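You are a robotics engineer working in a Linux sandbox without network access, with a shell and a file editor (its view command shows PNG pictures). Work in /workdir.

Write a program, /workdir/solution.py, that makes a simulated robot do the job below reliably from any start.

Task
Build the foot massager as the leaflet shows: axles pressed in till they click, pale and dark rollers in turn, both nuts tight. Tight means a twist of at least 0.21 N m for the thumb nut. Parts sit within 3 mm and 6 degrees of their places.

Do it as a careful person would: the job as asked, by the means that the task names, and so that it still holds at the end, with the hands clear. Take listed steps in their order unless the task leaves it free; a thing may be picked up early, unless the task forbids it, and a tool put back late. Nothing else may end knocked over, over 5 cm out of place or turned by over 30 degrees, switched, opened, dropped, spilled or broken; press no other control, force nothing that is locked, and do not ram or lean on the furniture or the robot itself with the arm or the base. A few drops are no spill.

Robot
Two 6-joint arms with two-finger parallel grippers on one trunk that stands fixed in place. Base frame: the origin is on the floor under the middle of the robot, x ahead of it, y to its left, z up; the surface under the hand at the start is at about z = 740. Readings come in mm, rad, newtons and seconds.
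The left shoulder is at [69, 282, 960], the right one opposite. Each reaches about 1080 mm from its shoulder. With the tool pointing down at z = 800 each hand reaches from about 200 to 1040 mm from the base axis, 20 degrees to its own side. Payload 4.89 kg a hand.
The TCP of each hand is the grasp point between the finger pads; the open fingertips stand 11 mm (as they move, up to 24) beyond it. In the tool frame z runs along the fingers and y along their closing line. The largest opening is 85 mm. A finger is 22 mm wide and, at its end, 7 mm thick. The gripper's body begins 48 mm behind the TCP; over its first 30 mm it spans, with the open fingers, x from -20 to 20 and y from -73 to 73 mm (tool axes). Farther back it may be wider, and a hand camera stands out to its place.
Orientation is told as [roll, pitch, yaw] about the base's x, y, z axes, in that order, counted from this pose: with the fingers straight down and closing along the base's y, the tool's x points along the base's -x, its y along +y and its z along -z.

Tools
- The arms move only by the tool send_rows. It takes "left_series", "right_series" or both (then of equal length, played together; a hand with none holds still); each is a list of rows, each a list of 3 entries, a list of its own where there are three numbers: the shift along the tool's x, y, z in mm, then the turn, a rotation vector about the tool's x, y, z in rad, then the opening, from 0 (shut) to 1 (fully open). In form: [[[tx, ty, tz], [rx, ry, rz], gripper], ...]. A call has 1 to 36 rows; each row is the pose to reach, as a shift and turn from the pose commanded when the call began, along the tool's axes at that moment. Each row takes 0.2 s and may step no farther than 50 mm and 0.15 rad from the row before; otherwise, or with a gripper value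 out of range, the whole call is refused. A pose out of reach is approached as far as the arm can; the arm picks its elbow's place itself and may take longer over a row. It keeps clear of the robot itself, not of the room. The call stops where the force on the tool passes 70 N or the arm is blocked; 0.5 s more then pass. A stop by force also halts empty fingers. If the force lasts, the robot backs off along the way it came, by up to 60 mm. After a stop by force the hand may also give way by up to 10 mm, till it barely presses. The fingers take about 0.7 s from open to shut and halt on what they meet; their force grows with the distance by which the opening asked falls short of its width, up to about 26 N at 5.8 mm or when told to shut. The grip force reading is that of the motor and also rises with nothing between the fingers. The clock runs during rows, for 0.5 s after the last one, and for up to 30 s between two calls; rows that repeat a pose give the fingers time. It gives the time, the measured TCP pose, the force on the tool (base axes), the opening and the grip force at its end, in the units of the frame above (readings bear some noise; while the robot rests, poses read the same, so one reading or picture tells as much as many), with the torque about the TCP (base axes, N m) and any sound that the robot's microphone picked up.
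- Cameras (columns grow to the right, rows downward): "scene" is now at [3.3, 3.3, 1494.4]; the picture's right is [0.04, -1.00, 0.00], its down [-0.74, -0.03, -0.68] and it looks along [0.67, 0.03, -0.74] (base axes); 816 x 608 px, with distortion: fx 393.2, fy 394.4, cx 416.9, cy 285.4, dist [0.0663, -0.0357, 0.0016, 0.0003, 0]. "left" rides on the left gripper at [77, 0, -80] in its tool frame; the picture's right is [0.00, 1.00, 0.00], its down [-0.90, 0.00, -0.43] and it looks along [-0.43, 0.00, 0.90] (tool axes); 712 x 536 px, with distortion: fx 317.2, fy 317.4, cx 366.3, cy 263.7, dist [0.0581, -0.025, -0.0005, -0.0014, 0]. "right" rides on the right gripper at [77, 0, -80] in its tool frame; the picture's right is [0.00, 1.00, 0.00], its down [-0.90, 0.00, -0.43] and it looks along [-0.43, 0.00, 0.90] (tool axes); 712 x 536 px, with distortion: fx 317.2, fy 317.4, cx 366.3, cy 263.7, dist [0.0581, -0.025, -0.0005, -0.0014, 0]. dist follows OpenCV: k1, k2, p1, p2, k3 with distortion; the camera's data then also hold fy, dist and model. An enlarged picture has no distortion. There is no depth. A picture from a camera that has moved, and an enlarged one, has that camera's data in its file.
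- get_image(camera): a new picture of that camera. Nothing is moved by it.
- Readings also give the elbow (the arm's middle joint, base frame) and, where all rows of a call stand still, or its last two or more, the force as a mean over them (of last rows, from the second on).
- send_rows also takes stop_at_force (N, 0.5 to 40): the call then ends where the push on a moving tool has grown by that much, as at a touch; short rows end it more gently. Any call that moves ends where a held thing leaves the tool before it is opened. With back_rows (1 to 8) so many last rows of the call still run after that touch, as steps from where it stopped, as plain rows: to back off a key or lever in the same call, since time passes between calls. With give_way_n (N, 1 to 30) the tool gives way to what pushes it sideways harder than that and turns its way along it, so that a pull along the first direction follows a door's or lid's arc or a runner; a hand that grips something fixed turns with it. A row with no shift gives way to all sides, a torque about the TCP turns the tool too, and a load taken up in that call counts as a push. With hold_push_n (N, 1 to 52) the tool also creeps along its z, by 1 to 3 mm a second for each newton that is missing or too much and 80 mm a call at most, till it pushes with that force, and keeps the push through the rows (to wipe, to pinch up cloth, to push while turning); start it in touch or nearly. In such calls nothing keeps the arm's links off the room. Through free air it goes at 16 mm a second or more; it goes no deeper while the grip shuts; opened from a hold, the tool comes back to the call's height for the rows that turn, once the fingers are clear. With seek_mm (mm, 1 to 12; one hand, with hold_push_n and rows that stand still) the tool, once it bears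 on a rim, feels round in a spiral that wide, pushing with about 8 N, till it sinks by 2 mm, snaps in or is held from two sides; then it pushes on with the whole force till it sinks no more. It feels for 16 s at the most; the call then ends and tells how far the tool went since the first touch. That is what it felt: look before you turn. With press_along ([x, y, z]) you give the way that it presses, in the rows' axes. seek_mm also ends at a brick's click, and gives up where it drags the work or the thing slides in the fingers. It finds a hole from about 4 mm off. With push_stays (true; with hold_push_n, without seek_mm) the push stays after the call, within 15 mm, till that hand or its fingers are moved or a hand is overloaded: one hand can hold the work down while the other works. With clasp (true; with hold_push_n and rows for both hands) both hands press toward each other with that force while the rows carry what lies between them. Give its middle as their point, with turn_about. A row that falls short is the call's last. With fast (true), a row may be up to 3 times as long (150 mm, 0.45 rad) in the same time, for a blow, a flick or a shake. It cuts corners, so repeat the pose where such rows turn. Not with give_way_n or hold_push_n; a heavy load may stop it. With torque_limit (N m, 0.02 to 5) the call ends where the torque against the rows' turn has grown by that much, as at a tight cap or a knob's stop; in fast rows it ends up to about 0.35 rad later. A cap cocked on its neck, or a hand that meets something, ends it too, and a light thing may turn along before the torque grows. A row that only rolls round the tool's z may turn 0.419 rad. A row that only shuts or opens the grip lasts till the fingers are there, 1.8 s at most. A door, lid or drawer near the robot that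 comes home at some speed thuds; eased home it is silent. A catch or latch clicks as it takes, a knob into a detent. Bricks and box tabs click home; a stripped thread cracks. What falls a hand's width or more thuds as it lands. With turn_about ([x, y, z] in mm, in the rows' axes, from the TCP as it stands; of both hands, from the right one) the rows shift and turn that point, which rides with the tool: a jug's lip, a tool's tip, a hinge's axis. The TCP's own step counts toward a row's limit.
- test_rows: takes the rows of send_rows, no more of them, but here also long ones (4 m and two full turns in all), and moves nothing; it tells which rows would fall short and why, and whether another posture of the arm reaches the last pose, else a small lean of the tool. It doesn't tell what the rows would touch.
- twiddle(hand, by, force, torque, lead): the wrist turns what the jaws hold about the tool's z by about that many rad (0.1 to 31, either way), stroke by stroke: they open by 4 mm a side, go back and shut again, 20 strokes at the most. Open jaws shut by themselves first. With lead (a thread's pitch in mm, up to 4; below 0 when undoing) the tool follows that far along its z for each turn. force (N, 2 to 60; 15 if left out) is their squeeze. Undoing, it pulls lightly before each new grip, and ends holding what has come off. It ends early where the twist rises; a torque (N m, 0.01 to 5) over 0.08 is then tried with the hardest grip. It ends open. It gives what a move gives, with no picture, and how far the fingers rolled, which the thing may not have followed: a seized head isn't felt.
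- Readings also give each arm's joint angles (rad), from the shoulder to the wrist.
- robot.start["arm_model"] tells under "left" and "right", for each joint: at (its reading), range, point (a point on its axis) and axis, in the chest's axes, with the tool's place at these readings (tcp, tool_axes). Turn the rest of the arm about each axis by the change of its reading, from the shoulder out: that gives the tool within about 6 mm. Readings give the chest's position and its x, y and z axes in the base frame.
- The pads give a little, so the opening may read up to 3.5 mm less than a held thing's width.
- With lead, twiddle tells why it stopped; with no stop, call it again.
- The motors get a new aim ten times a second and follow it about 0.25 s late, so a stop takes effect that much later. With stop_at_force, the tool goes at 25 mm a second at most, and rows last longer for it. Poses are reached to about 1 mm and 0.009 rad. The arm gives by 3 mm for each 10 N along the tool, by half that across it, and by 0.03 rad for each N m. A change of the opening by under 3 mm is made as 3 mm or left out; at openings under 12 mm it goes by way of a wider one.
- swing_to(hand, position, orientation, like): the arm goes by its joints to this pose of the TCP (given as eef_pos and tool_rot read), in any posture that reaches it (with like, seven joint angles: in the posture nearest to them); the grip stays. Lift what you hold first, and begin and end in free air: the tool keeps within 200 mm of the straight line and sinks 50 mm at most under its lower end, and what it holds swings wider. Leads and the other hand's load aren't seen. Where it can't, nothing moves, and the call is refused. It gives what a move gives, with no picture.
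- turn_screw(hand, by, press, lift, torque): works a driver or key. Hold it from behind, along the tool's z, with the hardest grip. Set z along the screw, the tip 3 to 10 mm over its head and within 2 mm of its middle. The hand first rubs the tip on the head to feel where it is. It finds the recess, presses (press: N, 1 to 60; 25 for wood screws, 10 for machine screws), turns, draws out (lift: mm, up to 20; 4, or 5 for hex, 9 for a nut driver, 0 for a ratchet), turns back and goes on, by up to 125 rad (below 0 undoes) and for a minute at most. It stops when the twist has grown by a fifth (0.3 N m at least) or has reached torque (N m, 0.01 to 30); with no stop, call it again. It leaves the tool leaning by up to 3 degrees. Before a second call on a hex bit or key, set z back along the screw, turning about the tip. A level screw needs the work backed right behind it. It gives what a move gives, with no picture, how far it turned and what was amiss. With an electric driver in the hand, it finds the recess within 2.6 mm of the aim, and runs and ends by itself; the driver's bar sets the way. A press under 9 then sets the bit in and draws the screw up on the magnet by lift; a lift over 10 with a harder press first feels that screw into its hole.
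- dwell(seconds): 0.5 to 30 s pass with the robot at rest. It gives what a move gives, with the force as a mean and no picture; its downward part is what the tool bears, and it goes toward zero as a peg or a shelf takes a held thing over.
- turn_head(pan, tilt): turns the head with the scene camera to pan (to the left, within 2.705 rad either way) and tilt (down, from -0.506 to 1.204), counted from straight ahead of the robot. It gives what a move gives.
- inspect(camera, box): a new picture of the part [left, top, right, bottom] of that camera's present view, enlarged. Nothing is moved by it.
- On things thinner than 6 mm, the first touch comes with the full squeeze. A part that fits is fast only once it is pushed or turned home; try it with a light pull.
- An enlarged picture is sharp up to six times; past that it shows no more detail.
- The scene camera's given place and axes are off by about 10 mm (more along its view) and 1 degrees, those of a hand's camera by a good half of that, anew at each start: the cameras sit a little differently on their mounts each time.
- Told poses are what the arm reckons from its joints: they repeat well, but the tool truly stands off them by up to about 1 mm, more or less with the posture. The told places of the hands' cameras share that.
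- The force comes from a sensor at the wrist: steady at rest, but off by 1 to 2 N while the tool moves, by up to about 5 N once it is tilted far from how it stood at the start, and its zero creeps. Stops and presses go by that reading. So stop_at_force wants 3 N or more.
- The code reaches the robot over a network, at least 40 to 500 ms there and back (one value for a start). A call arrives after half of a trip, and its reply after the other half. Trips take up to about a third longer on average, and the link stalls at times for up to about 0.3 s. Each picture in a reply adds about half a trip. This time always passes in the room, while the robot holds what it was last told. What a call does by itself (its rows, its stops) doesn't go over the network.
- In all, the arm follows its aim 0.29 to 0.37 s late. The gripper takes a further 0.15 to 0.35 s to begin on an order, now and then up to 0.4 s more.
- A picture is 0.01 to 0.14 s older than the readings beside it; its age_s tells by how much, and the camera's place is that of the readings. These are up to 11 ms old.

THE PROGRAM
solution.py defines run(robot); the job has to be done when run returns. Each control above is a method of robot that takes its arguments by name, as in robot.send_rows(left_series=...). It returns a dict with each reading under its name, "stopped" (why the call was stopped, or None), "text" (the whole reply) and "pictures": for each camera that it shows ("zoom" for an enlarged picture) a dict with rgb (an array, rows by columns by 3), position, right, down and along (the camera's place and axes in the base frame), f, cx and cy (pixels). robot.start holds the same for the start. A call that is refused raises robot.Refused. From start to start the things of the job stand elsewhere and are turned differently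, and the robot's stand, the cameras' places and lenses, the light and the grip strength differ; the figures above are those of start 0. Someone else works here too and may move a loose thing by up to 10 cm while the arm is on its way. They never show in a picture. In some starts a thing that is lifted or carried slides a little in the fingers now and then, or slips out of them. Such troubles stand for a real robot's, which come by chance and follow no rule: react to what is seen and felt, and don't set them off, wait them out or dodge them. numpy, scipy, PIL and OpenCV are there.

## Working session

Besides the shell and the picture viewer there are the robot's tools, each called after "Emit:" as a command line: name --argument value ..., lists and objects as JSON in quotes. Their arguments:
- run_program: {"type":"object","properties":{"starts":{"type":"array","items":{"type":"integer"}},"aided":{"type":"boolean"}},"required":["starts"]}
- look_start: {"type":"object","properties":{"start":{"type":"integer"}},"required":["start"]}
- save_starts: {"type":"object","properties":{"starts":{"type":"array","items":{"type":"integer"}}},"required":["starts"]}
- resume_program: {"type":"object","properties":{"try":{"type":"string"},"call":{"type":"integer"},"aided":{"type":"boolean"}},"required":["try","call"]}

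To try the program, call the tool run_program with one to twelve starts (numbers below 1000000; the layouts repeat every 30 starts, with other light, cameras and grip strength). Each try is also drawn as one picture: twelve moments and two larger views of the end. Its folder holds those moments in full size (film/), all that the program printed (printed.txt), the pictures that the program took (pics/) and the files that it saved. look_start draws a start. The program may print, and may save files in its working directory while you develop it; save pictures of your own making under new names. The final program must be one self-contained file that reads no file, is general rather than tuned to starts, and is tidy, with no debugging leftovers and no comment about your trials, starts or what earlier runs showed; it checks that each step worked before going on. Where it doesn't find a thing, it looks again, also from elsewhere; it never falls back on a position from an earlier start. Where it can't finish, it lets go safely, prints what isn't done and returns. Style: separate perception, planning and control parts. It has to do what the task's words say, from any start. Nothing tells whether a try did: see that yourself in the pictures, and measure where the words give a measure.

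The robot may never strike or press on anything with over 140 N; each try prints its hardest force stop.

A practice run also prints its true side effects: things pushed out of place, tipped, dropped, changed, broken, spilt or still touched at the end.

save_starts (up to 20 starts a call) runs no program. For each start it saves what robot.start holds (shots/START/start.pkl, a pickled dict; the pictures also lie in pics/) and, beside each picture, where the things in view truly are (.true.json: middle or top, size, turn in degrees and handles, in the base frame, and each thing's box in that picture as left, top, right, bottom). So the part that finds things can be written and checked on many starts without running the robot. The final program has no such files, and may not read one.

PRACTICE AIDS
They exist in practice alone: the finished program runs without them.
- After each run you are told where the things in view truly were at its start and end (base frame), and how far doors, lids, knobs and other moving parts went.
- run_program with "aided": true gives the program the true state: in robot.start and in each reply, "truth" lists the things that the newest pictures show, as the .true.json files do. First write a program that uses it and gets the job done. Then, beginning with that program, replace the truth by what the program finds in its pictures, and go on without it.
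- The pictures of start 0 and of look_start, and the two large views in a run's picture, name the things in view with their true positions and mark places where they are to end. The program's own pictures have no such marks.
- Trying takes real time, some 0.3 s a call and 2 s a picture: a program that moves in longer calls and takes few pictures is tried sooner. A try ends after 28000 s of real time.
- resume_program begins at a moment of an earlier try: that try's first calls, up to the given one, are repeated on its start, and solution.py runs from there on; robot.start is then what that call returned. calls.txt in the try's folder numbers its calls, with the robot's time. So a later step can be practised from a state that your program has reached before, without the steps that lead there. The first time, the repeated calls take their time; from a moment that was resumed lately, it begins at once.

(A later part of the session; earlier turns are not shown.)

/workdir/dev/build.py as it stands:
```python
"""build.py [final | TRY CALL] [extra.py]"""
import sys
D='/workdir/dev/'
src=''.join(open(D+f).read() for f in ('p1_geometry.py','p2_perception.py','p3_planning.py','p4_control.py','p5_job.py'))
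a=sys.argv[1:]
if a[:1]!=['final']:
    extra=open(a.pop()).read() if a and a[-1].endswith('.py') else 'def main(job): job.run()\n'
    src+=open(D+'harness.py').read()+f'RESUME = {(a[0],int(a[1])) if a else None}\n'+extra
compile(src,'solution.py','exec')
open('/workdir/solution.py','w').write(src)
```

```bash
cd /workdir; for d in runs/019_start1* runs/020_start1[678] runs/028_start2*; do echo "-- $d"; grep -B2 "torque_limit" $d/log.txt | grep -v '^--' | sed -E 's/\{.by.*lead.: 1.25\}//; s/stopped in row ([0-9]+).*/row \1/; s/F \[[^]]*\]//; s/it turns too hard, or the strokes slip,/HARD/' | cut -c1-200; done
```

```text
-- runs/019_start12
  #425 1325.8 twid r n0  [714.5, -123.9, 906.6] [-0.002, 0.004, -0.6]  M 0.01 w 45.6 0.1 the twist at the wrist rose to the torque asked for {'fingers rolled': 4.189, 'strokes': 4}
  #426 1328.4 send r n1  [714.5, -123.9, 906.7] [-0.002, 0.004, -0.599]  M 0.07 w 30.0 31.1  
  #427 1329.9 send r n15 {'torque_limit': 0.27} [714.4, -123.9, 906.7] [-0.002, 0.004, -0.604]  M 0.07 w 30.0 32.3 row 3
  #475 1645.4 twid l n0  [707.7, 90.5, 906.4] [0.0, -0.007, -0.846]  M 0.0 w 48.0 0.0 the twist at the wrist rose to the torque asked for {'fingers rolled': 4.625, 'strokes': 4}
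  #476 1648.0 send l n1  [707.7, 90.5, 906.5] [0.0, -0.007, -0.846]  M -0.01 w 29.6 31.8  
  #477 1649.5 send l n15 {'torque_limit': 0.27} [707.7, 90.5, 906.5] [0.0, -0.007, -0.864]  M -0.27 w 29.6 31.5 row 3
-- runs/019_start13
  #415 1271.2 twid r n0  [722.4, -136.6, 904.4] [0.0, -0.007, -0.345]  M -0.01 w 46.8 0.1 the twist at the wrist rose to the torque asked for {'fingers rolled': 4.503, 'strokes': 4}
  #416 1273.1 send r n1  [722.4, -136.6, 904.5] [0.0, -0.007, -0.345]  M -0.03 w 29.6 37.3  
  #417 1274.6 send r n15 {'torque_limit': 0.27} [722.4, -136.6, 904.5] [0.0, -0.007, -0.37]  M -0.21 w 29.6 36.9 row 3
  #465 1592.6 twid l n0  [700.2, 79.5, 905.9] [0.0, -0.009, -0.6]  M -0.01 w 48.0 0.1 the twist at the wrist rose to the torque asked for {'fingers rolled': 4.189, 'strokes': 5}
  #466 1595.1 send l n1  [700.2, 79.5, 906.0] [0.0, -0.009, -0.6]  M -0.02 w 29.6 36.1  
  #467 1596.6 send l n15 {'torque_limit': 0.27} [700.2, 79.5, 906.0] [0.0, -0.009, -0.614]  M -0.25 w 29.6 37.3 row 3
-- runs/019_start14
  #491 1290.4 twid r n0  [678.7, -80.5, 904.3] [0.002, -0.002, -0.644]  M 0.01 w 45.5 0.1 HARD at about 0.28 N m {'fingers rolled': 4.189, 'strokes': 4}
  #492 1291.8 send r n1  [678.6, -80.7, 904.3] [0.002, 0.0, -0.642]  M 0.06 w 29.9 28.7  
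  #493 1292.9 send r n15 {'torque_limit': 0.27} [678.6, -80.6, 904.3] [0.001, 0.0, -0.655]  M 0.07 w 29.9 29.0 row 3
  #541 1583.4 twid l n0  [680.8, 133.3, 905.6] [0.002, 0.002, -0.634]  M 0.01 w 45.5 0.0 HARD at about 0.30 N m {'fingers rolled': 4.189, 'strokes': 4}
  #542 1585.4 send l n1  [680.8, 133.3, 905.6] [0.0, 0.002, -0.63]  M 0.08 w 29.9 28.4  
  #543 1586.5 send l n15 {'torque_limit': 0.27} [680.8, 133.3, 905.6] [0.0, 0.002, -0.635]  M 0.08 w 29.9 28.8 row 3
-- runs/019_start15
  #433 1343.0 twid r n0  [694.1, -114.8, 909.9] [0.002, 0.0, -0.7]  M -0.01 w 46.9 0.2 the twist at the wrist rose to the torque asked for {'fingers rolled': 4.276, 'strokes': 5}
  #434 1344.9 send r n1  [694.2, -114.8, 909.9] [0.002, 0.0, -0.7]  M -0.02 w 29.7 43.2  
  #435 1346.4 send r n15 {'torque_limit': 0.27} [694.2, -114.8, 909.9] [0.002, 0.0, -0.724]  M -0.26 w 29.7 43.1 row 3
  #483 1664.4 twid l n0  [716.1, 99.4, 906.4] [0.007, -0.003, -0.733]  M -0.01 w 46.9 0.1 the twist at the wrist rose to the torque asked for {'fingers rolled': 4.503, 'strokes': 4}
  #484 1666.8 send l n1  [716.1, 99.4, 906.4] [0.005, -0.003, -0.733]  M -0.03 w 29.7 42.6  
  #485 1668.3 send l n15 {'torque_limit': 0.27} [716.1, 99.4, 906.4] [0.005, -0.004, -0.749]  M -0.21 w 29.7 42.7 row 3
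-- runs/020_start16
  #422 1098.3 twid r n0  [692.6, -84.3, 906.7] [-0.002, 0.002, -1.015]  M -0.01 w 45.5 0.1 HARD at about 0.30 N m {'fingers rolled': 4.189, 'strokes': 4}
  #423 1100.2 send r n1  [692.5, -84.3, 906.8] [-0.002, 0.002, -1.012]  M 0.1 w 30.1 26.7  
  #424 1102.3 send r n15 {'torque_limit': 0.27} [692.5, -84.3, 906.8] [-0.002, 0.002, -1.068]  M 0.11 w 30.1 27.1 row 4
  #472 1396.9 twid l n0  [741.4, 126.5, 904.2] [0.006, 0.009, -1.409]  M 0.03 w 44.8 0.0 HARD at about 0.29 N m {'fingers rolled': 4.189, 'strokes': 4}
  #473 1398.8 send l n1  [741.5, 126.5, 904.3] [0.005, 0.009, -1.406]  M 0.11 w 30.4 26.5  
  #474 1399.9 send l n15 {'torque_limit': 0.27} [741.5, 126.5, 904.3] [0.005, 0.009, -1.41]  M 0.12 w 30.1 26.3 row 3
  #496 1448.5 send r n6 {'stop_at_force': 6.0} [692.4, -83.5, 904.2] [0.004, 0.005, 1.344]  M 0.0 w 46.5 0.0  
  #497 1450.5 send r n1  [692.4, -83.5, 904.4] [0.004, 0.005, 1.344]  M 0.01 w 29.7 27.1  
  #498 1451.6 send r n15 {'torque_limit': 0.27} [692.3, -83.5, 904.4] [0.003, 0.005, 1.33]  M -0.17 w 29.7 26.8 row 3
-- runs/020_start17
  #452 1249.0 twid r n0  [637.9, -47.1, 906.7] [0.002, 0.003, -1.105]  M 0.01 w 45.6 0.1 the twist at the wrist rose to the torque asked for {'fingers rolled': 4.66, 'strokes': 4}
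  #453 1250.5 send r n1  [637.9, -47.1, 906.7] [0.002, 0.003, -1.103]  M 0.1 w 30.0 30.5  
  #454 1251.7 send r n15 {'torque_limit': 0.27} [637.8, -47.0, 906.7] [0.002, 0.004, -1.106]  M 0.1 w 30.0 30.4 row 3
  #504 1551.5 twid l n0  [644.4, 168.3, 906.8] [-0.002, 0.002, -1.679]  M 0.01 w 45.1 0.0 the twist at the wrist rose to the torque asked for {'fingers rolled': 0.279, 'strokes': 2}
  #505 1553.8 send l n1  [644.4, 168.3, 906.8] [-0.002, 0.002, -1.679]  M 0.02 w 29.5 30.9  
  #506 1555.1 send l n15 {'torque_limit': 0.27} [644.4, 168.4, 906.8] [-0.002, 0.002, -1.695]  M -0.27 w 29.5 30.4 row 3
  #528 1609.6 send r n6 {'stop_at_force': 6.0} [636.4, -47.5, 904.6] [0.002, 0.0, 1.536]  M 0.01 w 46.4 0.0  
  #529 1611.8 send r n1  [636.6, -47.6, 904.9] [0.002, 0.0, 1.534]  M 0.0 w 31.6 30.2  
  #530 1615.7 send r n15 {'torque_limit': 0.27} [636.5, -47.6, 905.0] [0.0, 0.0, 1.295]  M -0.27 w 29.5 25.5 row 14
-- runs/020_start18
  #426 1127.8 twid r n0  [788.2, -27.5, 905.6] [0.0, 0.002, -0.757]  M 0.01 w 44.8 0.0 the twist at the wrist rose to the torque asked for {'fingers rolled': 0.0, 'strokes': 2}
  #427 1130.0 send r n1  [788.2, -27.5, 905.6] [0.0, 0.002, -0.757]  M 0.0 w 29.6 40.3  
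  #428 1131.0 send r n15 {'torque_limit': 0.27} [788.1, -27.5, 905.6] [-0.002, 0.002, -0.769]  M -0.16 w 29.6 41.2 row 3
  #478 1436.7 twid l n0  [696.4, 168.9, 906.9] [0.002, -0.003, -0.731]  M 0.01 w 44.8 0.0 the twist at the wrist rose to the torque asked for {'fingers rolled': 0.0, 'strokes': 2}
  #479 1438.9 send l n1  [696.4, 168.9, 907.0] [0.002, -0.003, -0.731]  M 0.01 w 29.6 41.4  
  #480 1440.0 send l n15 {'torque_limit': 0.27} [696.4, 169.0, 907.0] [0.002, -0.003, -0.745]  M -0.23 w 29.6 40.7 row 3
  #502 1491.6 send r n6 {'stop_at_force': 6.0} [787.6, -26.6, 905.8] [-0.002, 0.003, 2.007]  M 0.01 w 46.4 0.1  
  #503 1493.1 send r n1  [787.7, -26.7, 905.7] [0.002, 0.002, 2.007]  M 0.0 w 32.0 41.1  
  #504 1494.2 send r n15 {'torque_limit': 0.27} [787.6, -26.7, 905.7] [0.002, 0.002, 1.993]  M -0.24 w 32.0 40.7 row 3
-- runs/028_start20
  #433 1153.2 twid r n0  [662.6, -179.4, 906.6] [-0.005, 0.001, -1.855]  M 0.0 w 44.7 0.0 the twist at the wrist rose to the torque asked for {'fingers rolled': 0.0, 'strokes': 2}
  #434 1155.1 send r n1  [662.6, -179.4, 906.6] [-0.005, 0.001, -1.855]  M -0.02 w 29.7 40.0  
  #435 1156.1 send r n15 {'torque_limit': 0.27} [662.5, -179.3, 906.6] [-0.005, 0.002, -1.869]  M -0.22 w 29.7 40.1 row 3
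  #486 1461.0 twid l n0  [765.2, 12.1, 907.2] [0.0, -0.002, -1.864]  M -0.02 w 44.7 0.0 the twist at the wrist rose to the torque asked for {'fingers rolled': 0.0, 'strokes': 2}
  #487 1462.5 send l n1  [765.2, 12.1, 907.2] [0.0, -0.002, -1.864]  M -0.04 w 29.7 39.8  
  #488 1463.6 send l n15 {'torque_limit': 0.27} [765.2, 12.2, 907.2] [0.0, 0.0, -1.876]  M -0.31 w 29.7 39.9 row 3
-- runs/028_start21
  #453 1186.1 twid r n0  [756.5, 19.4, 907.3] [-0.002, 0.004, -0.133]  M 0.0 w 46.0 0.1 the twist at the wrist rose to the torque asked for {'fingers rolled': 4.189, 'strokes': 4}
  #454 1187.7 send r n1  [756.4, 19.4, 907.3] [-0.002, 0.004, -0.133]  M 0.0 w 29.6 28.7  
  #455 1188.8 send r n15 {'torque_limit': 0.27} [756.4, 19.4, 907.3] [-0.002, 0.004, -0.148]  M -0.2 w 29.6 28.5 row 3
  #521 1532.2 twid l n0  [700.6, 227.6, 905.1] [0.003, -0.002, -0.272]  M 0.01 w 45.5 0.0 HARD at about 0.28 N m {'fingers rolled': 3.718, 'strokes': 4}
  #522 1534.1 send l n1  [700.6, 227.6, 905.2] [0.003, -0.002, -0.269]  M 0.1 w 29.9 28.4  
  #523 1535.5 send l n15 {'torque_limit': 0.27} [700.6, 227.6, 905.2] [0.003, -0.002, -0.3]  M 0.1 w 29.9 28.9 row 3
-- runs/028_start22
  #430 1116.9 twid r n0  [732.7, -123.5, 906.4] [0.002, 0.002, -0.218]  M 0.01 w 46.7 0.1 the twist at the wrist rose to the torque asked for {'fingers rolled': 4.73, 'strokes': 4}
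  #431 1118.5 send r n1  [732.6, -123.2, 906.4] [0.002, 0.002, -0.218]  M 0.0 w 29.6 31.4  
  #432 1119.6 send r n15 {'torque_limit': 0.27} [732.6, -123.2, 906.4] [0.001, 0.002, -0.232]  M -0.2 w 29.6 31.8 row 3
  #480 1403.2 twid l n0  [641.6, 72.5, 907.6] [0.0, -0.003, -3.014]  M 0.01 w 44.7 0.1 the twist at the wrist rose to the torque asked for {'fingers rolled': 3.491, 'strokes': 3}
  #481 1405.2 send l n1  [641.6, 72.5, 907.6] [0.0, -0.003, -3.014]  M 0.01 w 29.6 31.5  
  #482 1406.3 send l n15 {'torque_limit': 0.27} [641.6, 72.5, 907.6] [0.0, -0.004, -3.03]  M -0.21 w 29.6 31.6 row 3
-- runs/028_start23
  #412 1095.2 twid r n0  [715.8, -127.1, 907.4] [0.005, 0.004, -0.712]  M 0.02 w 48.0 0.1 the twist at the wrist rose to the torque asked for {'fingers rolled': 4.73, 'strokes': 4}
  #413 1097.3 send r n1  [715.8, -127.1, 907.4] [0.005, 0.004, -0.712]  M 0.02 w 29.5 34.6  
  #414 1098.3 send r n15 {'torque_limit': 0.27} [715.8, -127.1, 907.4] [0.005, 0.002, -0.729]  M -0.23 w 29.5 34.9 row 3
  #476 1431.7 twid l n0  [730.4, 88.2, 907.2] [0.0, -0.009, -0.789]  M 0.0 w 48.0 0.0 the twist at the wrist rose to the torque asked for {'fingers rolled': 4.276, 'strokes': 5}
  #477 1433.7 send l n1  [730.4, 88.2, 907.2] [0.0, -0.009, -0.789]  M 0.01 w 29.5 34.6  
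  #478 1434.8 send l n15 {'torque_limit': 0.27} [730.4, 88.2, 907.2] [0.0, -0.009, -0.803]  M -0.22 w 29.5 34.0 row 3
```

```bash
cd /workdir; python3 dev/build.py final; python3 - <<'E'
import ast,tokenize,io,re
src=open('solution.py').read()
for t in tokenize.generate_tokens(io.StringIO(src).readline):
    if t.type==tokenize.COMMENT and not re.match(r'# [=-]{5}',t.string) and t.start[0]<1450: print(t.start[0],t.string[:130])
tree=ast.parse(src)
names=[n.name for n in ast.walk(tree) if isinstance(n,(ast.FunctionDef,ast.ClassDef))]
names+=[t.id for n in tree.body if isinstance(n,ast.Assign) for tt in n.targets for t in ast.walk(tt) if isinstance(t,ast.Name)]
names+=[a.asname or a.name for n in tree.body if isinstance(n,(ast.Import,ast.ImportFrom)) for a in n.names]
print('unused:',[n for n in set(names) if len(re.findall(r'\b'+n+r'\b',src))<2 and not n.startswith('__')])
for n in ast.walk(tree):
    if isinstance(n,(ast.FunctionDef,ast.ClassDef)) and n.lineno<1450:
        d=ast.get_docstring(n)
        if d and re.search(r'\b(run|runs|try|tries|trial|start|starts|earlier|found that|tuned|measured in|practice)\b',d): print(n.name,':',d)
E
grep -n "print(" solution.py; wc -l solution.py; md5sum solution.py
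```

```text
20 # Geometry and part models
188 # (radial, axial) normals
246 # what they stand on, on the boards
254 # Heights over the top face of the rod rail.
397 # Perception
564 # the share of the visible outline that lies on edges of the pictures
565 # the share of the outline that was in sight, in the best of the views
622 # spread of something that stands flat at a known height
1011 # in the stack's shade a pale roller is just wood
1017 # Planning
1020 # over everything but the leaflet
1021 # the least height at which a part is carried
1022 # gaps round the gripper: all it wants, the least it needs
1023 # the tool's largest lean
1024 # how much wider than a part the jaws open to take it
1025 # how far from a grasp the hand stops to look
1034 # points on it
1035 # points on each of the boards' pegs and sockets
1036 # parts
1037 # seats
1038 # parts that a close look didn't find
1159 # the part in the tool frame
1160 # whether it leads straight on to the seat
1257 # room for the hand
1345 # how far over its seat the part has to be let go, for the hand's sake
unused: []
Shape : What a camera can see of a part. Every round feature runs along the part's z, in its plane y = 0.

edges: rows of point, outward direction, the normals of the two faces that meet there, and +1 where the
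       picture is known to get brighter outward (else 0)
walls: (x, radius, bottom, top) of the cylinders whose contours show
posts: (x, radius, bottom, top) of the cylinders that fill space
slabs: (half length, half width, bottom, top) of the boxes that fill space
fit : Pulls a shape's outline onto the edges of the views.

`spread` tells how far the pose is likely to lie from `expected` (or from `start`): three shifts and
three turns along `axes`. `reach` is how far from the outline edges are looked for.
evidence : How surely a match is a part.

A slender one has few edges and is easily mistaken for a board's rim. So it also counts how squarely the
pictures' edges run along it and how its colour stands out, and that it isn't sunk into the table.
2103:                print(f"Setback: {setback}.")
2117:        print(f"Not done: {', '.join(undone)}." if undone else "The foot massager is built and both nuts are tight.")
2121 solution.py
52dced638392d09d61363013f389ee0a  solution.py
```

Emit:
run_program --starts '[24,25,26,27]' --aided false

```text
start 24: the program ran to its end; ended at 1781 s after 574 calls; force stops 0; side effects: none; picture: runs/029_start24/film.png
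truly, at the start (base frame, mm): rod rail middle [698.0, 68.0, 816.0], turned 75.0 degrees; pale roller middle [527.0, 473.0, 760.0], turned -12.0 degrees; dark roller middle [625.0, -136.0, 760.0], turned -92.0 degrees; pale roller middle [547.0, -134.0, 760.0], turned -92.0 degrees; dark roller middle [610.0, 471.0, 760.0], turned -15.0 degrees; pale roller middle [541.0, 393.0, 760.0], turned -96.0 degrees; dark roller middle [622.0, -216.0, 760.0], turned -92.0 degrees; pale roller middle [541.0, -226.0, 760.0], turned -70.0 degrees; dark roller middle [619.0, 385.0, 760.0], turned -96.0 degrees; pale roller middle [533.0, 314.0, 760.0], turned -96.0 degrees; dark roller middle [780.0, -226.0, 752.0], turned -120.0 degrees; pale roller middle [542.0, -294.0, 760.0], turned -92.0 degrees; dark roller middle [611.0, 306.0, 760.0], turned -96.0 degrees; spacer sleeve middle [705.0, -123.0, 799.0], turned -92.0 degrees; spacer sleeve middle [703.0, -183.0, 799.0], turned -92.0 degrees; drilled rail middle [534.0, 61.0, 749.0], turned 119.0 degrees
truly, at the end (base frame, mm): rod rail middle [702.0, 67.0, 816.0], turned 75.0 degrees; pale roller middle [703.0, 67.0, 797.0], turned -144.0 degrees; dark roller middle [702.0, 67.0, 821.0], turned -33.0 degrees; pale roller middle [688.0, 17.0, 821.0], turned -35.0 degrees; dark roller middle [717.0, 117.0, 797.0], turned 36.0 degrees; pale roller middle [716.0, 117.0, 773.0], turned -34.0 degrees; dark roller middle [688.0, 17.0, 845.0], turned -26.0 degrees; pale roller middle [716.0, 117.0, 821.0], turned -37.0 degrees; dark roller middle [689.0, 16.0, 797.0], turned 148.0 degrees; pale roller middle [689.0, 16.0, 773.0], turned 153.0 degrees; dark roller middle [716.0, 117.0, 845.0], turned -47.0 degrees; pale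 roller middle [702.0, 67.0, 845.0], turned -12.0 degrees; dark roller middle [703.0, 67.0, 773.0], turned 143.0 degrees; spacer sleeve middle [674.0, -38.0, 809.0], turned -34.0 degrees; spacer sleeve middle [731.0, 171.0, 809.0], turned 11.0 degrees; drilled rail middle [702.0, 66.0, 869.0], turned 74.0 degrees
Setback: the axle is not in the hand.
Setback: the axle is not in the hand.
The foot massager is built and both nuts are tight.

start 25: the program ran to its end; ended at 1820 s after 555 calls; force stops 0; side effects: none; picture: runs/029_start25/film.png
truly, at the start (base frame, mm): rod rail middle [777.0, 72.0, 816.0], turned -95.0 degrees; pale roller middle [595.0, 478.0, 760.0], turned -90.0 degrees; dark roller middle [680.0, -135.0, 760.0], turned -90.0 degrees; pale roller middle [606.0, -123.0, 760.0], turned -170.0 degrees; dark roller middle [673.0, 478.0, 760.0], turned -90.0 degrees; pale roller middle [595.0, 398.0, 760.0], turned -90.0 degrees; dark roller middle [826.0, -243.0, 752.0], turned 158.0 degrees; pale roller middle [585.0, -198.0, 760.0], turned 123.0 degrees; dark roller middle [673.0, 398.0, 760.0], turned -90.0 degrees; pale roller middle [596.0, 318.0, 760.0], turned -90.0 degrees; dark roller middle [686.0, -197.0, 760.0], turned -82.0 degrees; pale roller middle [574.0, -282.0, 760.0], turned 39.0 degrees; dark roller middle [675.0, 338.0, 760.0], turned -155.0 degrees; spacer sleeve middle [760.0, -120.0, 799.0], turned -90.0 degrees; spacer sleeve middle [760.0, -180.0, 799.0], turned -90.0 degrees; drilled rail middle [604.0, 85.0, 749.0], turned -105.0 degrees
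truly, at the end (base frame, mm): rod rail middle [780.0, 72.0, 816.0], turned -96.0 degrees; pale roller middle [780.0, 72.0, 797.0], turned 156.0 degrees; dark roller middle [775.0, 21.0, 845.0], turned -24.0 degrees; pale roller middle [775.0, 21.0, 821.0], turned -104.0 degrees; dark roller middle [785.0, 124.0, 797.0], turned 160.0 degrees; pale roller middle [785.0, 124.0, 773.0], turned 167.0 degrees; dark roller middle [785.0, 123.0, 845.0], turned 107.0 degrees; pale roller middle [785.0, 124.0, 821.0], turned 64.0 degrees; dark roller middle [775.0, 20.0, 797.0], turned 153.0 degrees; pale roller middle [775.0, 20.0, 773.0], turned 172.0 degrees; dark roller middle [780.0, 73.0, 821.0], turned -45.0 degrees; pale roller middle [781.0, 72.0, 845.0], turned 118.0 degrees; dark roller middle [780.0, 72.0, 773.0], turned 63.0 degrees; spacer sleeve middle [769.0, -35.0, 809.0], turned -27.0 degrees; spacer sleeve middle [791.0, 180.0, 809.0], turned -22.0 degrees; drilled rail middle [780.0, 71.0, 869.0], turned -96.0 degrees
Setback: the left nut won't go in.
The foot massager is built and both nuts are tight.

start 26: the program ran to its end; ended at 1619 s after 538 calls; force stops 0; side effects: none; picture: runs/029_start26/film.png
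truly, at the start (base frame, mm): rod rail middle [680.0, 20.0, 816.0], turned -95.0 degrees; pale roller middle [565.0, 416.0, 760.0], turned 71.0 degrees; dark roller middle [630.0, -185.0, 760.0], turned -90.0 degrees; pale roller middle [525.0, -192.0, 760.0], turned 125.0 degrees; dark roller middle [630.0, 405.0, 760.0], turned -90.0 degrees; pale roller middle [552.0, 325.0, 760.0], turned -90.0 degrees; dark roller middle [777.0, -274.0, 752.0], turned -120.0 degrees; pale roller middle [552.0, -265.0, 760.0], turned -90.0 degrees; dark roller middle [630.0, 325.0, 760.0], turned -90.0 degrees; pale roller middle [520.0, 245.0, 760.0], turned 140.0 degrees; dark roller middle [655.0, -324.0, 760.0], turned 168.0 degrees; pale roller middle [571.0, -362.0, 760.0], turned -143.0 degrees; dark roller middle [630.0, 245.0, 760.0], turned -90.0 degrees; spacer sleeve middle [710.0, -170.0, 799.0], turned -90.0 degrees; spacer sleeve middle [710.0, -230.0, 799.0], turned -90.0 degrees; drilled rail middle [529.0, 26.0, 749.0], turned -97.0 degrees
truly, at the end (base frame, mm): rod rail middle [679.0, 19.0, 816.0], turned -95.0 degrees; pale roller middle [679.0, 19.0, 797.0], turned -29.0 degrees; dark roller middle [679.0, 20.0, 821.0], turned -14.0 degrees; pale roller middle [674.0, -32.0, 821.0], turned 151.0 degrees; dark roller middle [684.0, 70.0, 797.0], turned 164.0 degrees; pale roller middle [683.0, 70.0, 773.0], turned 93.0 degrees; dark roller middle [674.0, -32.0, 845.0], turned -29.0 degrees; pale roller middle [684.0, 71.0, 821.0], turned -13.0 degrees; dark roller middle [674.0, -33.0, 797.0], turned 172.0 degrees; pale roller middle [674.0, -33.0, 773.0], turned 50.0 degrees; dark roller middle [684.0, 71.0, 845.0], turned -97.0 degrees; pale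 roller middle [679.0, 20.0, 845.0], turned -48.0 degrees; dark roller middle [679.0, 19.0, 773.0], turned -179.0 degrees; spacer sleeve middle [670.0, -89.0, 809.0], turned -23.0 degrees; spacer sleeve middle [689.0, 126.0, 809.0], turned -26.0 degrees; drilled rail middle [679.0, 19.0, 869.0], turned -95.0 degrees
Setback: the pale roller is not in the hand.
Setback: the dark roller is not in the hand.
Setback: the pale roller is no longer where it was.
The foot massager is built and both nuts are tight.

start 27: the program ran to its end; ended at 763 s after 250 calls; force stops 0; side effects: none; picture: runs/029_start27/film.png
truly, at the start (base frame, mm): rod rail middle [741.0, 153.0, 816.0], turned -115.0 degrees; pale roller middle [718.0, 473.0, 760.0], turned 84.0 degrees; dark roller middle [680.0, -85.0, 760.0], turned -90.0 degrees; pale roller middle [588.0, -74.0, 760.0], turned -163.0 degrees; dark roller middle [691.0, 531.0, 760.0], turned -88.0 degrees; pale roller middle [616.0, 448.0, 760.0], turned -88.0 degrees; dark roller middle [827.0, -238.0, 752.0], turned 76.0 degrees; pale roller middle [587.0, -178.0, 760.0], turned -108.0 degrees; dark roller middle [696.0, 412.0, 760.0], turned 86.0 degrees; pale roller middle [618.0, 368.0, 760.0], turned -88.0 degrees; dark roller middle [702.0, -161.0, 760.0], turned 3.0 degrees; pale roller middle [621.0, -263.0, 760.0], turned 112.0 degrees; dark roller middle [691.0, 352.0, 760.0], turned 12.0 degrees; spacer sleeve middle [760.0, -70.0, 799.0], turned -90.0 degrees; spacer sleeve middle [760.0, -130.0, 799.0], turned -90.0 degrees; drilled rail middle [572.0, 123.0, 749.0], turned -82.0 degrees
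truly, at the end (base frame, mm): rod rail middle [742.0, 151.0, 816.0], turned -115.0 degrees; pale roller middle [718.0, 473.0, 760.0], turned 84.0 degrees; dark roller middle [680.0, -85.0, 760.0], turned -90.0 degrees; pale roller middle [588.0, -74.0, 760.0], turned -163.0 degrees; dark roller middle [691.0, 531.0, 760.0], turned -88.0 degrees; pale roller middle [616.0, 448.0, 760.0], turned -88.0 degrees; dark roller middle [827.0, -238.0, 752.0], turned 76.0 degrees; pale roller middle [587.0, -178.0, 760.0], turned -108.0 degrees; dark roller middle [696.0, 412.0, 760.0], turned 86.0 degrees; pale roller middle [618.0, 368.0, 760.0], turned -88.0 degrees; dark roller middle [702.0, -161.0, 760.0], turned 3.0 degrees; pale roller middle [621.0, -263.0, 760.0], turned 112.0 degrees; dark roller middle [691.0, 352.0, 760.0], turned 12.0 degrees; spacer sleeve middle [760.0, -70.0, 799.0], turned -90.0 degrees; spacer sleeve middle [760.0, -130.0, 799.0], turned -90.0 degrees; drilled rail middle [572.0, 123.0, 749.0], turned -82.0 degrees
Setback: the middle axle doesn't show in its place.
Setback: the axle can't be taken where it lay.
Setback: the axle can't be taken where it lay.
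Setback: the axle can't be taken where it lay.
Setback: the axle can't be taken where it lay.
Setback: the axle can't be taken where it lay.
Setback: the axle can't be taken where it lay.
Setback: the axle can't be taken where it lay.
Setback: the axle can't be taken where it lay.
Setback: the axle can't be taken where it lay.
Setback: the axle can't be taken where it lay.
Not done: left axle, right pale roller of layer 1, middle dark roller of layer 1, left pale roller of layer 1, right dark roller of layer 2, middle pale roller of layer 2, left dark roller of layer 2, right pale roller of layer 3, middle dark roller of layer 3, left pale roller of layer 3, right dark roller of layer 4, middle pale roller of layer 4, left dark roller of layer 4, right sleeve, left sleeve, drilled rail, right nut, left nut.
```

View /workdir/runs/029_start27/film.png

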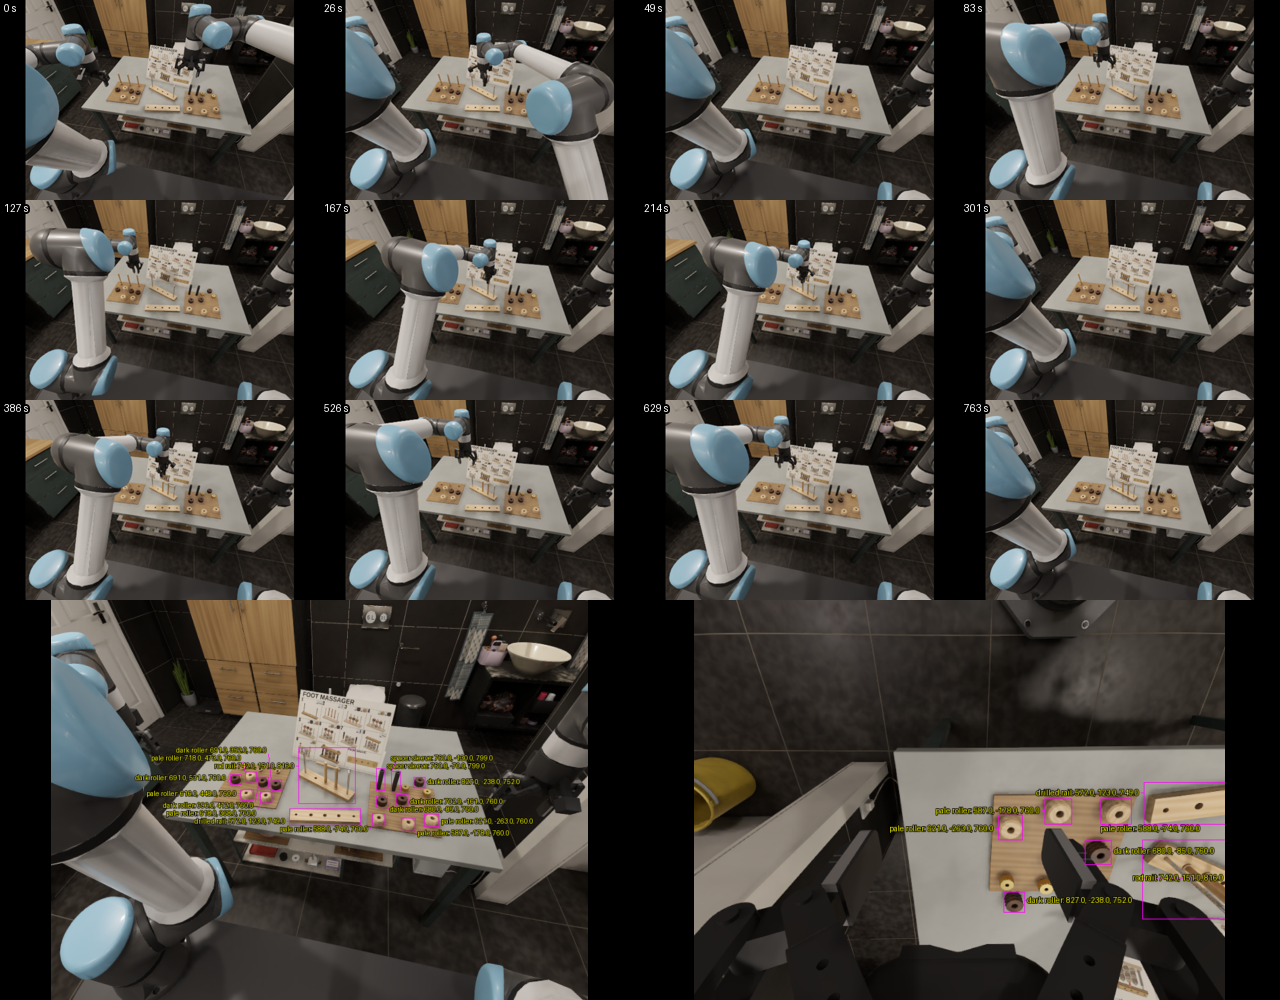

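```bash
cd /workdir; awk '{printf "%s:%s:%s ", $1,$2,substr($4,1,4)}' runs/029_start27/calls.txt | cut -c1-2600; echo; ls runs/029_start27/pics | grep png | tr '\n' ' '
```

```text
1:4.1:send 2:6.1:send 3:12.8:send 4:12.9:get_ 5:15.8:send 6:15.8:get_ 7:20.1:send 8:20.2:get_ 9:23.9:send 10:25.8:send 11:25.9:get_ 12:36.5:send 13:36.6:get_ 14:39.5:send 15:39.6:get_ 16:42.0:send 17:43.8:send 18:43.9:get_ 19:46.3:send 20:46.4:get_ 21:49.2:send 22:52.6:send 23:57.6:send 24:57.7:get_ 25:60.5:send 26:60.6:get_ 27:64.9:send 28:65.0:get_ 29:68.6:send 30:70.4:send 31:70.4:get_ 32:83.1:send 33:83.2:get_ 34:86.0:send 35:86.1:get_ 36:88.5:send 37:90.3:send 38:90.4:get_ 39:92.8:send 40:92.9:get_ 41:119.7:test 42:121.9:send 43:126.7:send 44:126.8:get_ 45:128.4:send 46:130.5:send 47:131.9:send 48:133.2:test 49:138.1:send 50:140.2:send 51:140.3:get_ 52:140.4:insp 53:142.2:send 54:144.9:send 55:147.3:send 56:149.5:send 57:150.9:send 58:150.9:get_ 59:153.0:send 60:157.9:send 61:159.3:send 62:161.5:send 63:167.1:send 64:168.3:send 65:169.0:test 66:170.2:send 67:174.6:send 68:177.0:send 69:177.1:get_ 70:178.6:send 71:180.8:send 72:182.1:send 73:183.3:test 74:187.8:send 75:189.9:send 76:190.0:get_ 77:190.1:insp 78:192.0:send 79:192.1:get_ 80:192.3:insp 81:194.2:send 82:196.3:send 83:213.7:send 84:213.7:get_ 85:213.9:insp 86:218.7:send 87:220.6:send 88:237.9:send 89:238.0:get_ 90:238.1:insp 91:239.9:send 92:242.0:send 93:259.4:send 94:262.3:send 95:264.1:send 96:265.5:send 97:265.5:get_ 98:270.3:send 99:271.4:send 100:272.9:send 101:275.7:send 102:275.7:get_ 103:278.6:send 104:278.7:get_ 105:281.2:send 106:283.1:send 107:283.2:get_ 108:285.7:send 109:285.8:get_ 110:301.5:send 111:304.5:send 112:306.9:send 113:307.0:get_ 114:309.9:send 115:309.9:get_ 116:312.4:send 117:314.1:send 118:314.2:get_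 119:316.7:send 120:316.8:get_ 121:345.0:send 122:345.2:test 123:348.0:send 124:354.4:send 125:354.4:get_ 126:356.0:send 127:358.2:send 128:359.9:send 129:361.5:test 130:366.5:send 131:368.7:send 132:368.8:get_ 133:368.9:insp 134:370.6:send 135:373.4:send 136:375.8:send 137:377.6:send 138:378.9:send 139:379.0:get_ 140:384.8:send 141:385.9:send 142:387.4:send 143:390.1:send 144:390.2:get_ 145:393.1:send 146:393.2:get_ 147:395.6:send 148:397.4:send 149:397.5:get_ 150:400.0:send 151:400.0:get_ 152:419.3:send 153:422.4:send 154:424.8:send 155:424.8:get_ 156:427.8:send 157:427.8:get_ 158:430.3:send 159:432.0:send 160:432.1:get_ 161:434.6:send 162:434.7:get_ 163:463.2:send 164:463.6:test 165:467.9:send 166:475.9:send 167:479.3:send 168:479.4:get_ 169:482.5:send 170:485.7:send 171:486.9:send 172:488.2:send 173:489.4:send 174:491.3:send 175:493.2:send 176:493.3:get_ 177:496.2:send 178:496.3:get_ 179:498.8:send 180:500.5:send 181:500.6:get_ 182:503.1:send 183:503.1:get_ 184:5

000_left.png 000_right.png 000_scene.png 006_right.png 008_right.png 011_right.png 015_right.png 018_right.png 020_right.png 024_right.png 026_right.png 032_left.png 034_left.png 037_left.png 041_left.png 044_left.png 046_left.png 050_left.png 052_left.png 058_left.png 066_left.png 067_zoom.png 074_left.png 088_left.png 096_left.png 097_zoom.png 099_left.png 100_zoom.png 105_left.png 106_zoom.png 111_left.png 112_zoom.png 120_left.png 126_left.png 128_left.png 131_left.png 133_left.png 138_right.png 140_right.png 143_right.png 145_right.png 151_left.png 159_left.png 160_zoom.png 166_left.png 172_left.png 174_left.png 177_left.png 179_left.png 184_right.png 186_right.png 189_right.png 191_right.png 198_left.png 207_left.png 209_left.png 212_left.png 214_left.png 217_left.png 219_left.png 222_left.png 224_left.png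 228_left.png 230_left.png 233_left.png 235_left.png 238_left.png 240_left.png 243_left.png 245_left.png 249_left.png 251_left.png 254_left.png 256_left.png 259_left.png 261_left.png 264_left.png 266_left.png 268_left.png 271_left.png 274_left.png 276_left.png 279_left.png 281_left.png 284_left.png 287_left.png 
```

```bash
cd /workdir/runs/029_start27/pics; python3 - <<'E'
import cv2,numpy as np
def sheet(names,out,w=480,cols=4):
    ims=[]
    for n in names:
        im=cv2.imread(n+'.png'); im=cv2.resize(im,(w,int(w*536/712)),interpolation=cv2.INTER_AREA); cv2.putText(im,n,(5,20),0,.6,(0,255,255),2); ims.append(im)
    while len(ims)%cols: ims.append(ims[0]*0)
    cv2.imwrite(out,np.vstack([np.hstack(ims[i:i+cols]) for i in range(0,len(ims),cols)]))
sheet('088_left 096_left 097_zoom 100_zoom 106_zoom 112_zoom 120_left 126_left 151_left 160_zoom 166_left 172_left'.split(),'/workdir/dev/s27a.png')
E
```

```text
(no output)
```

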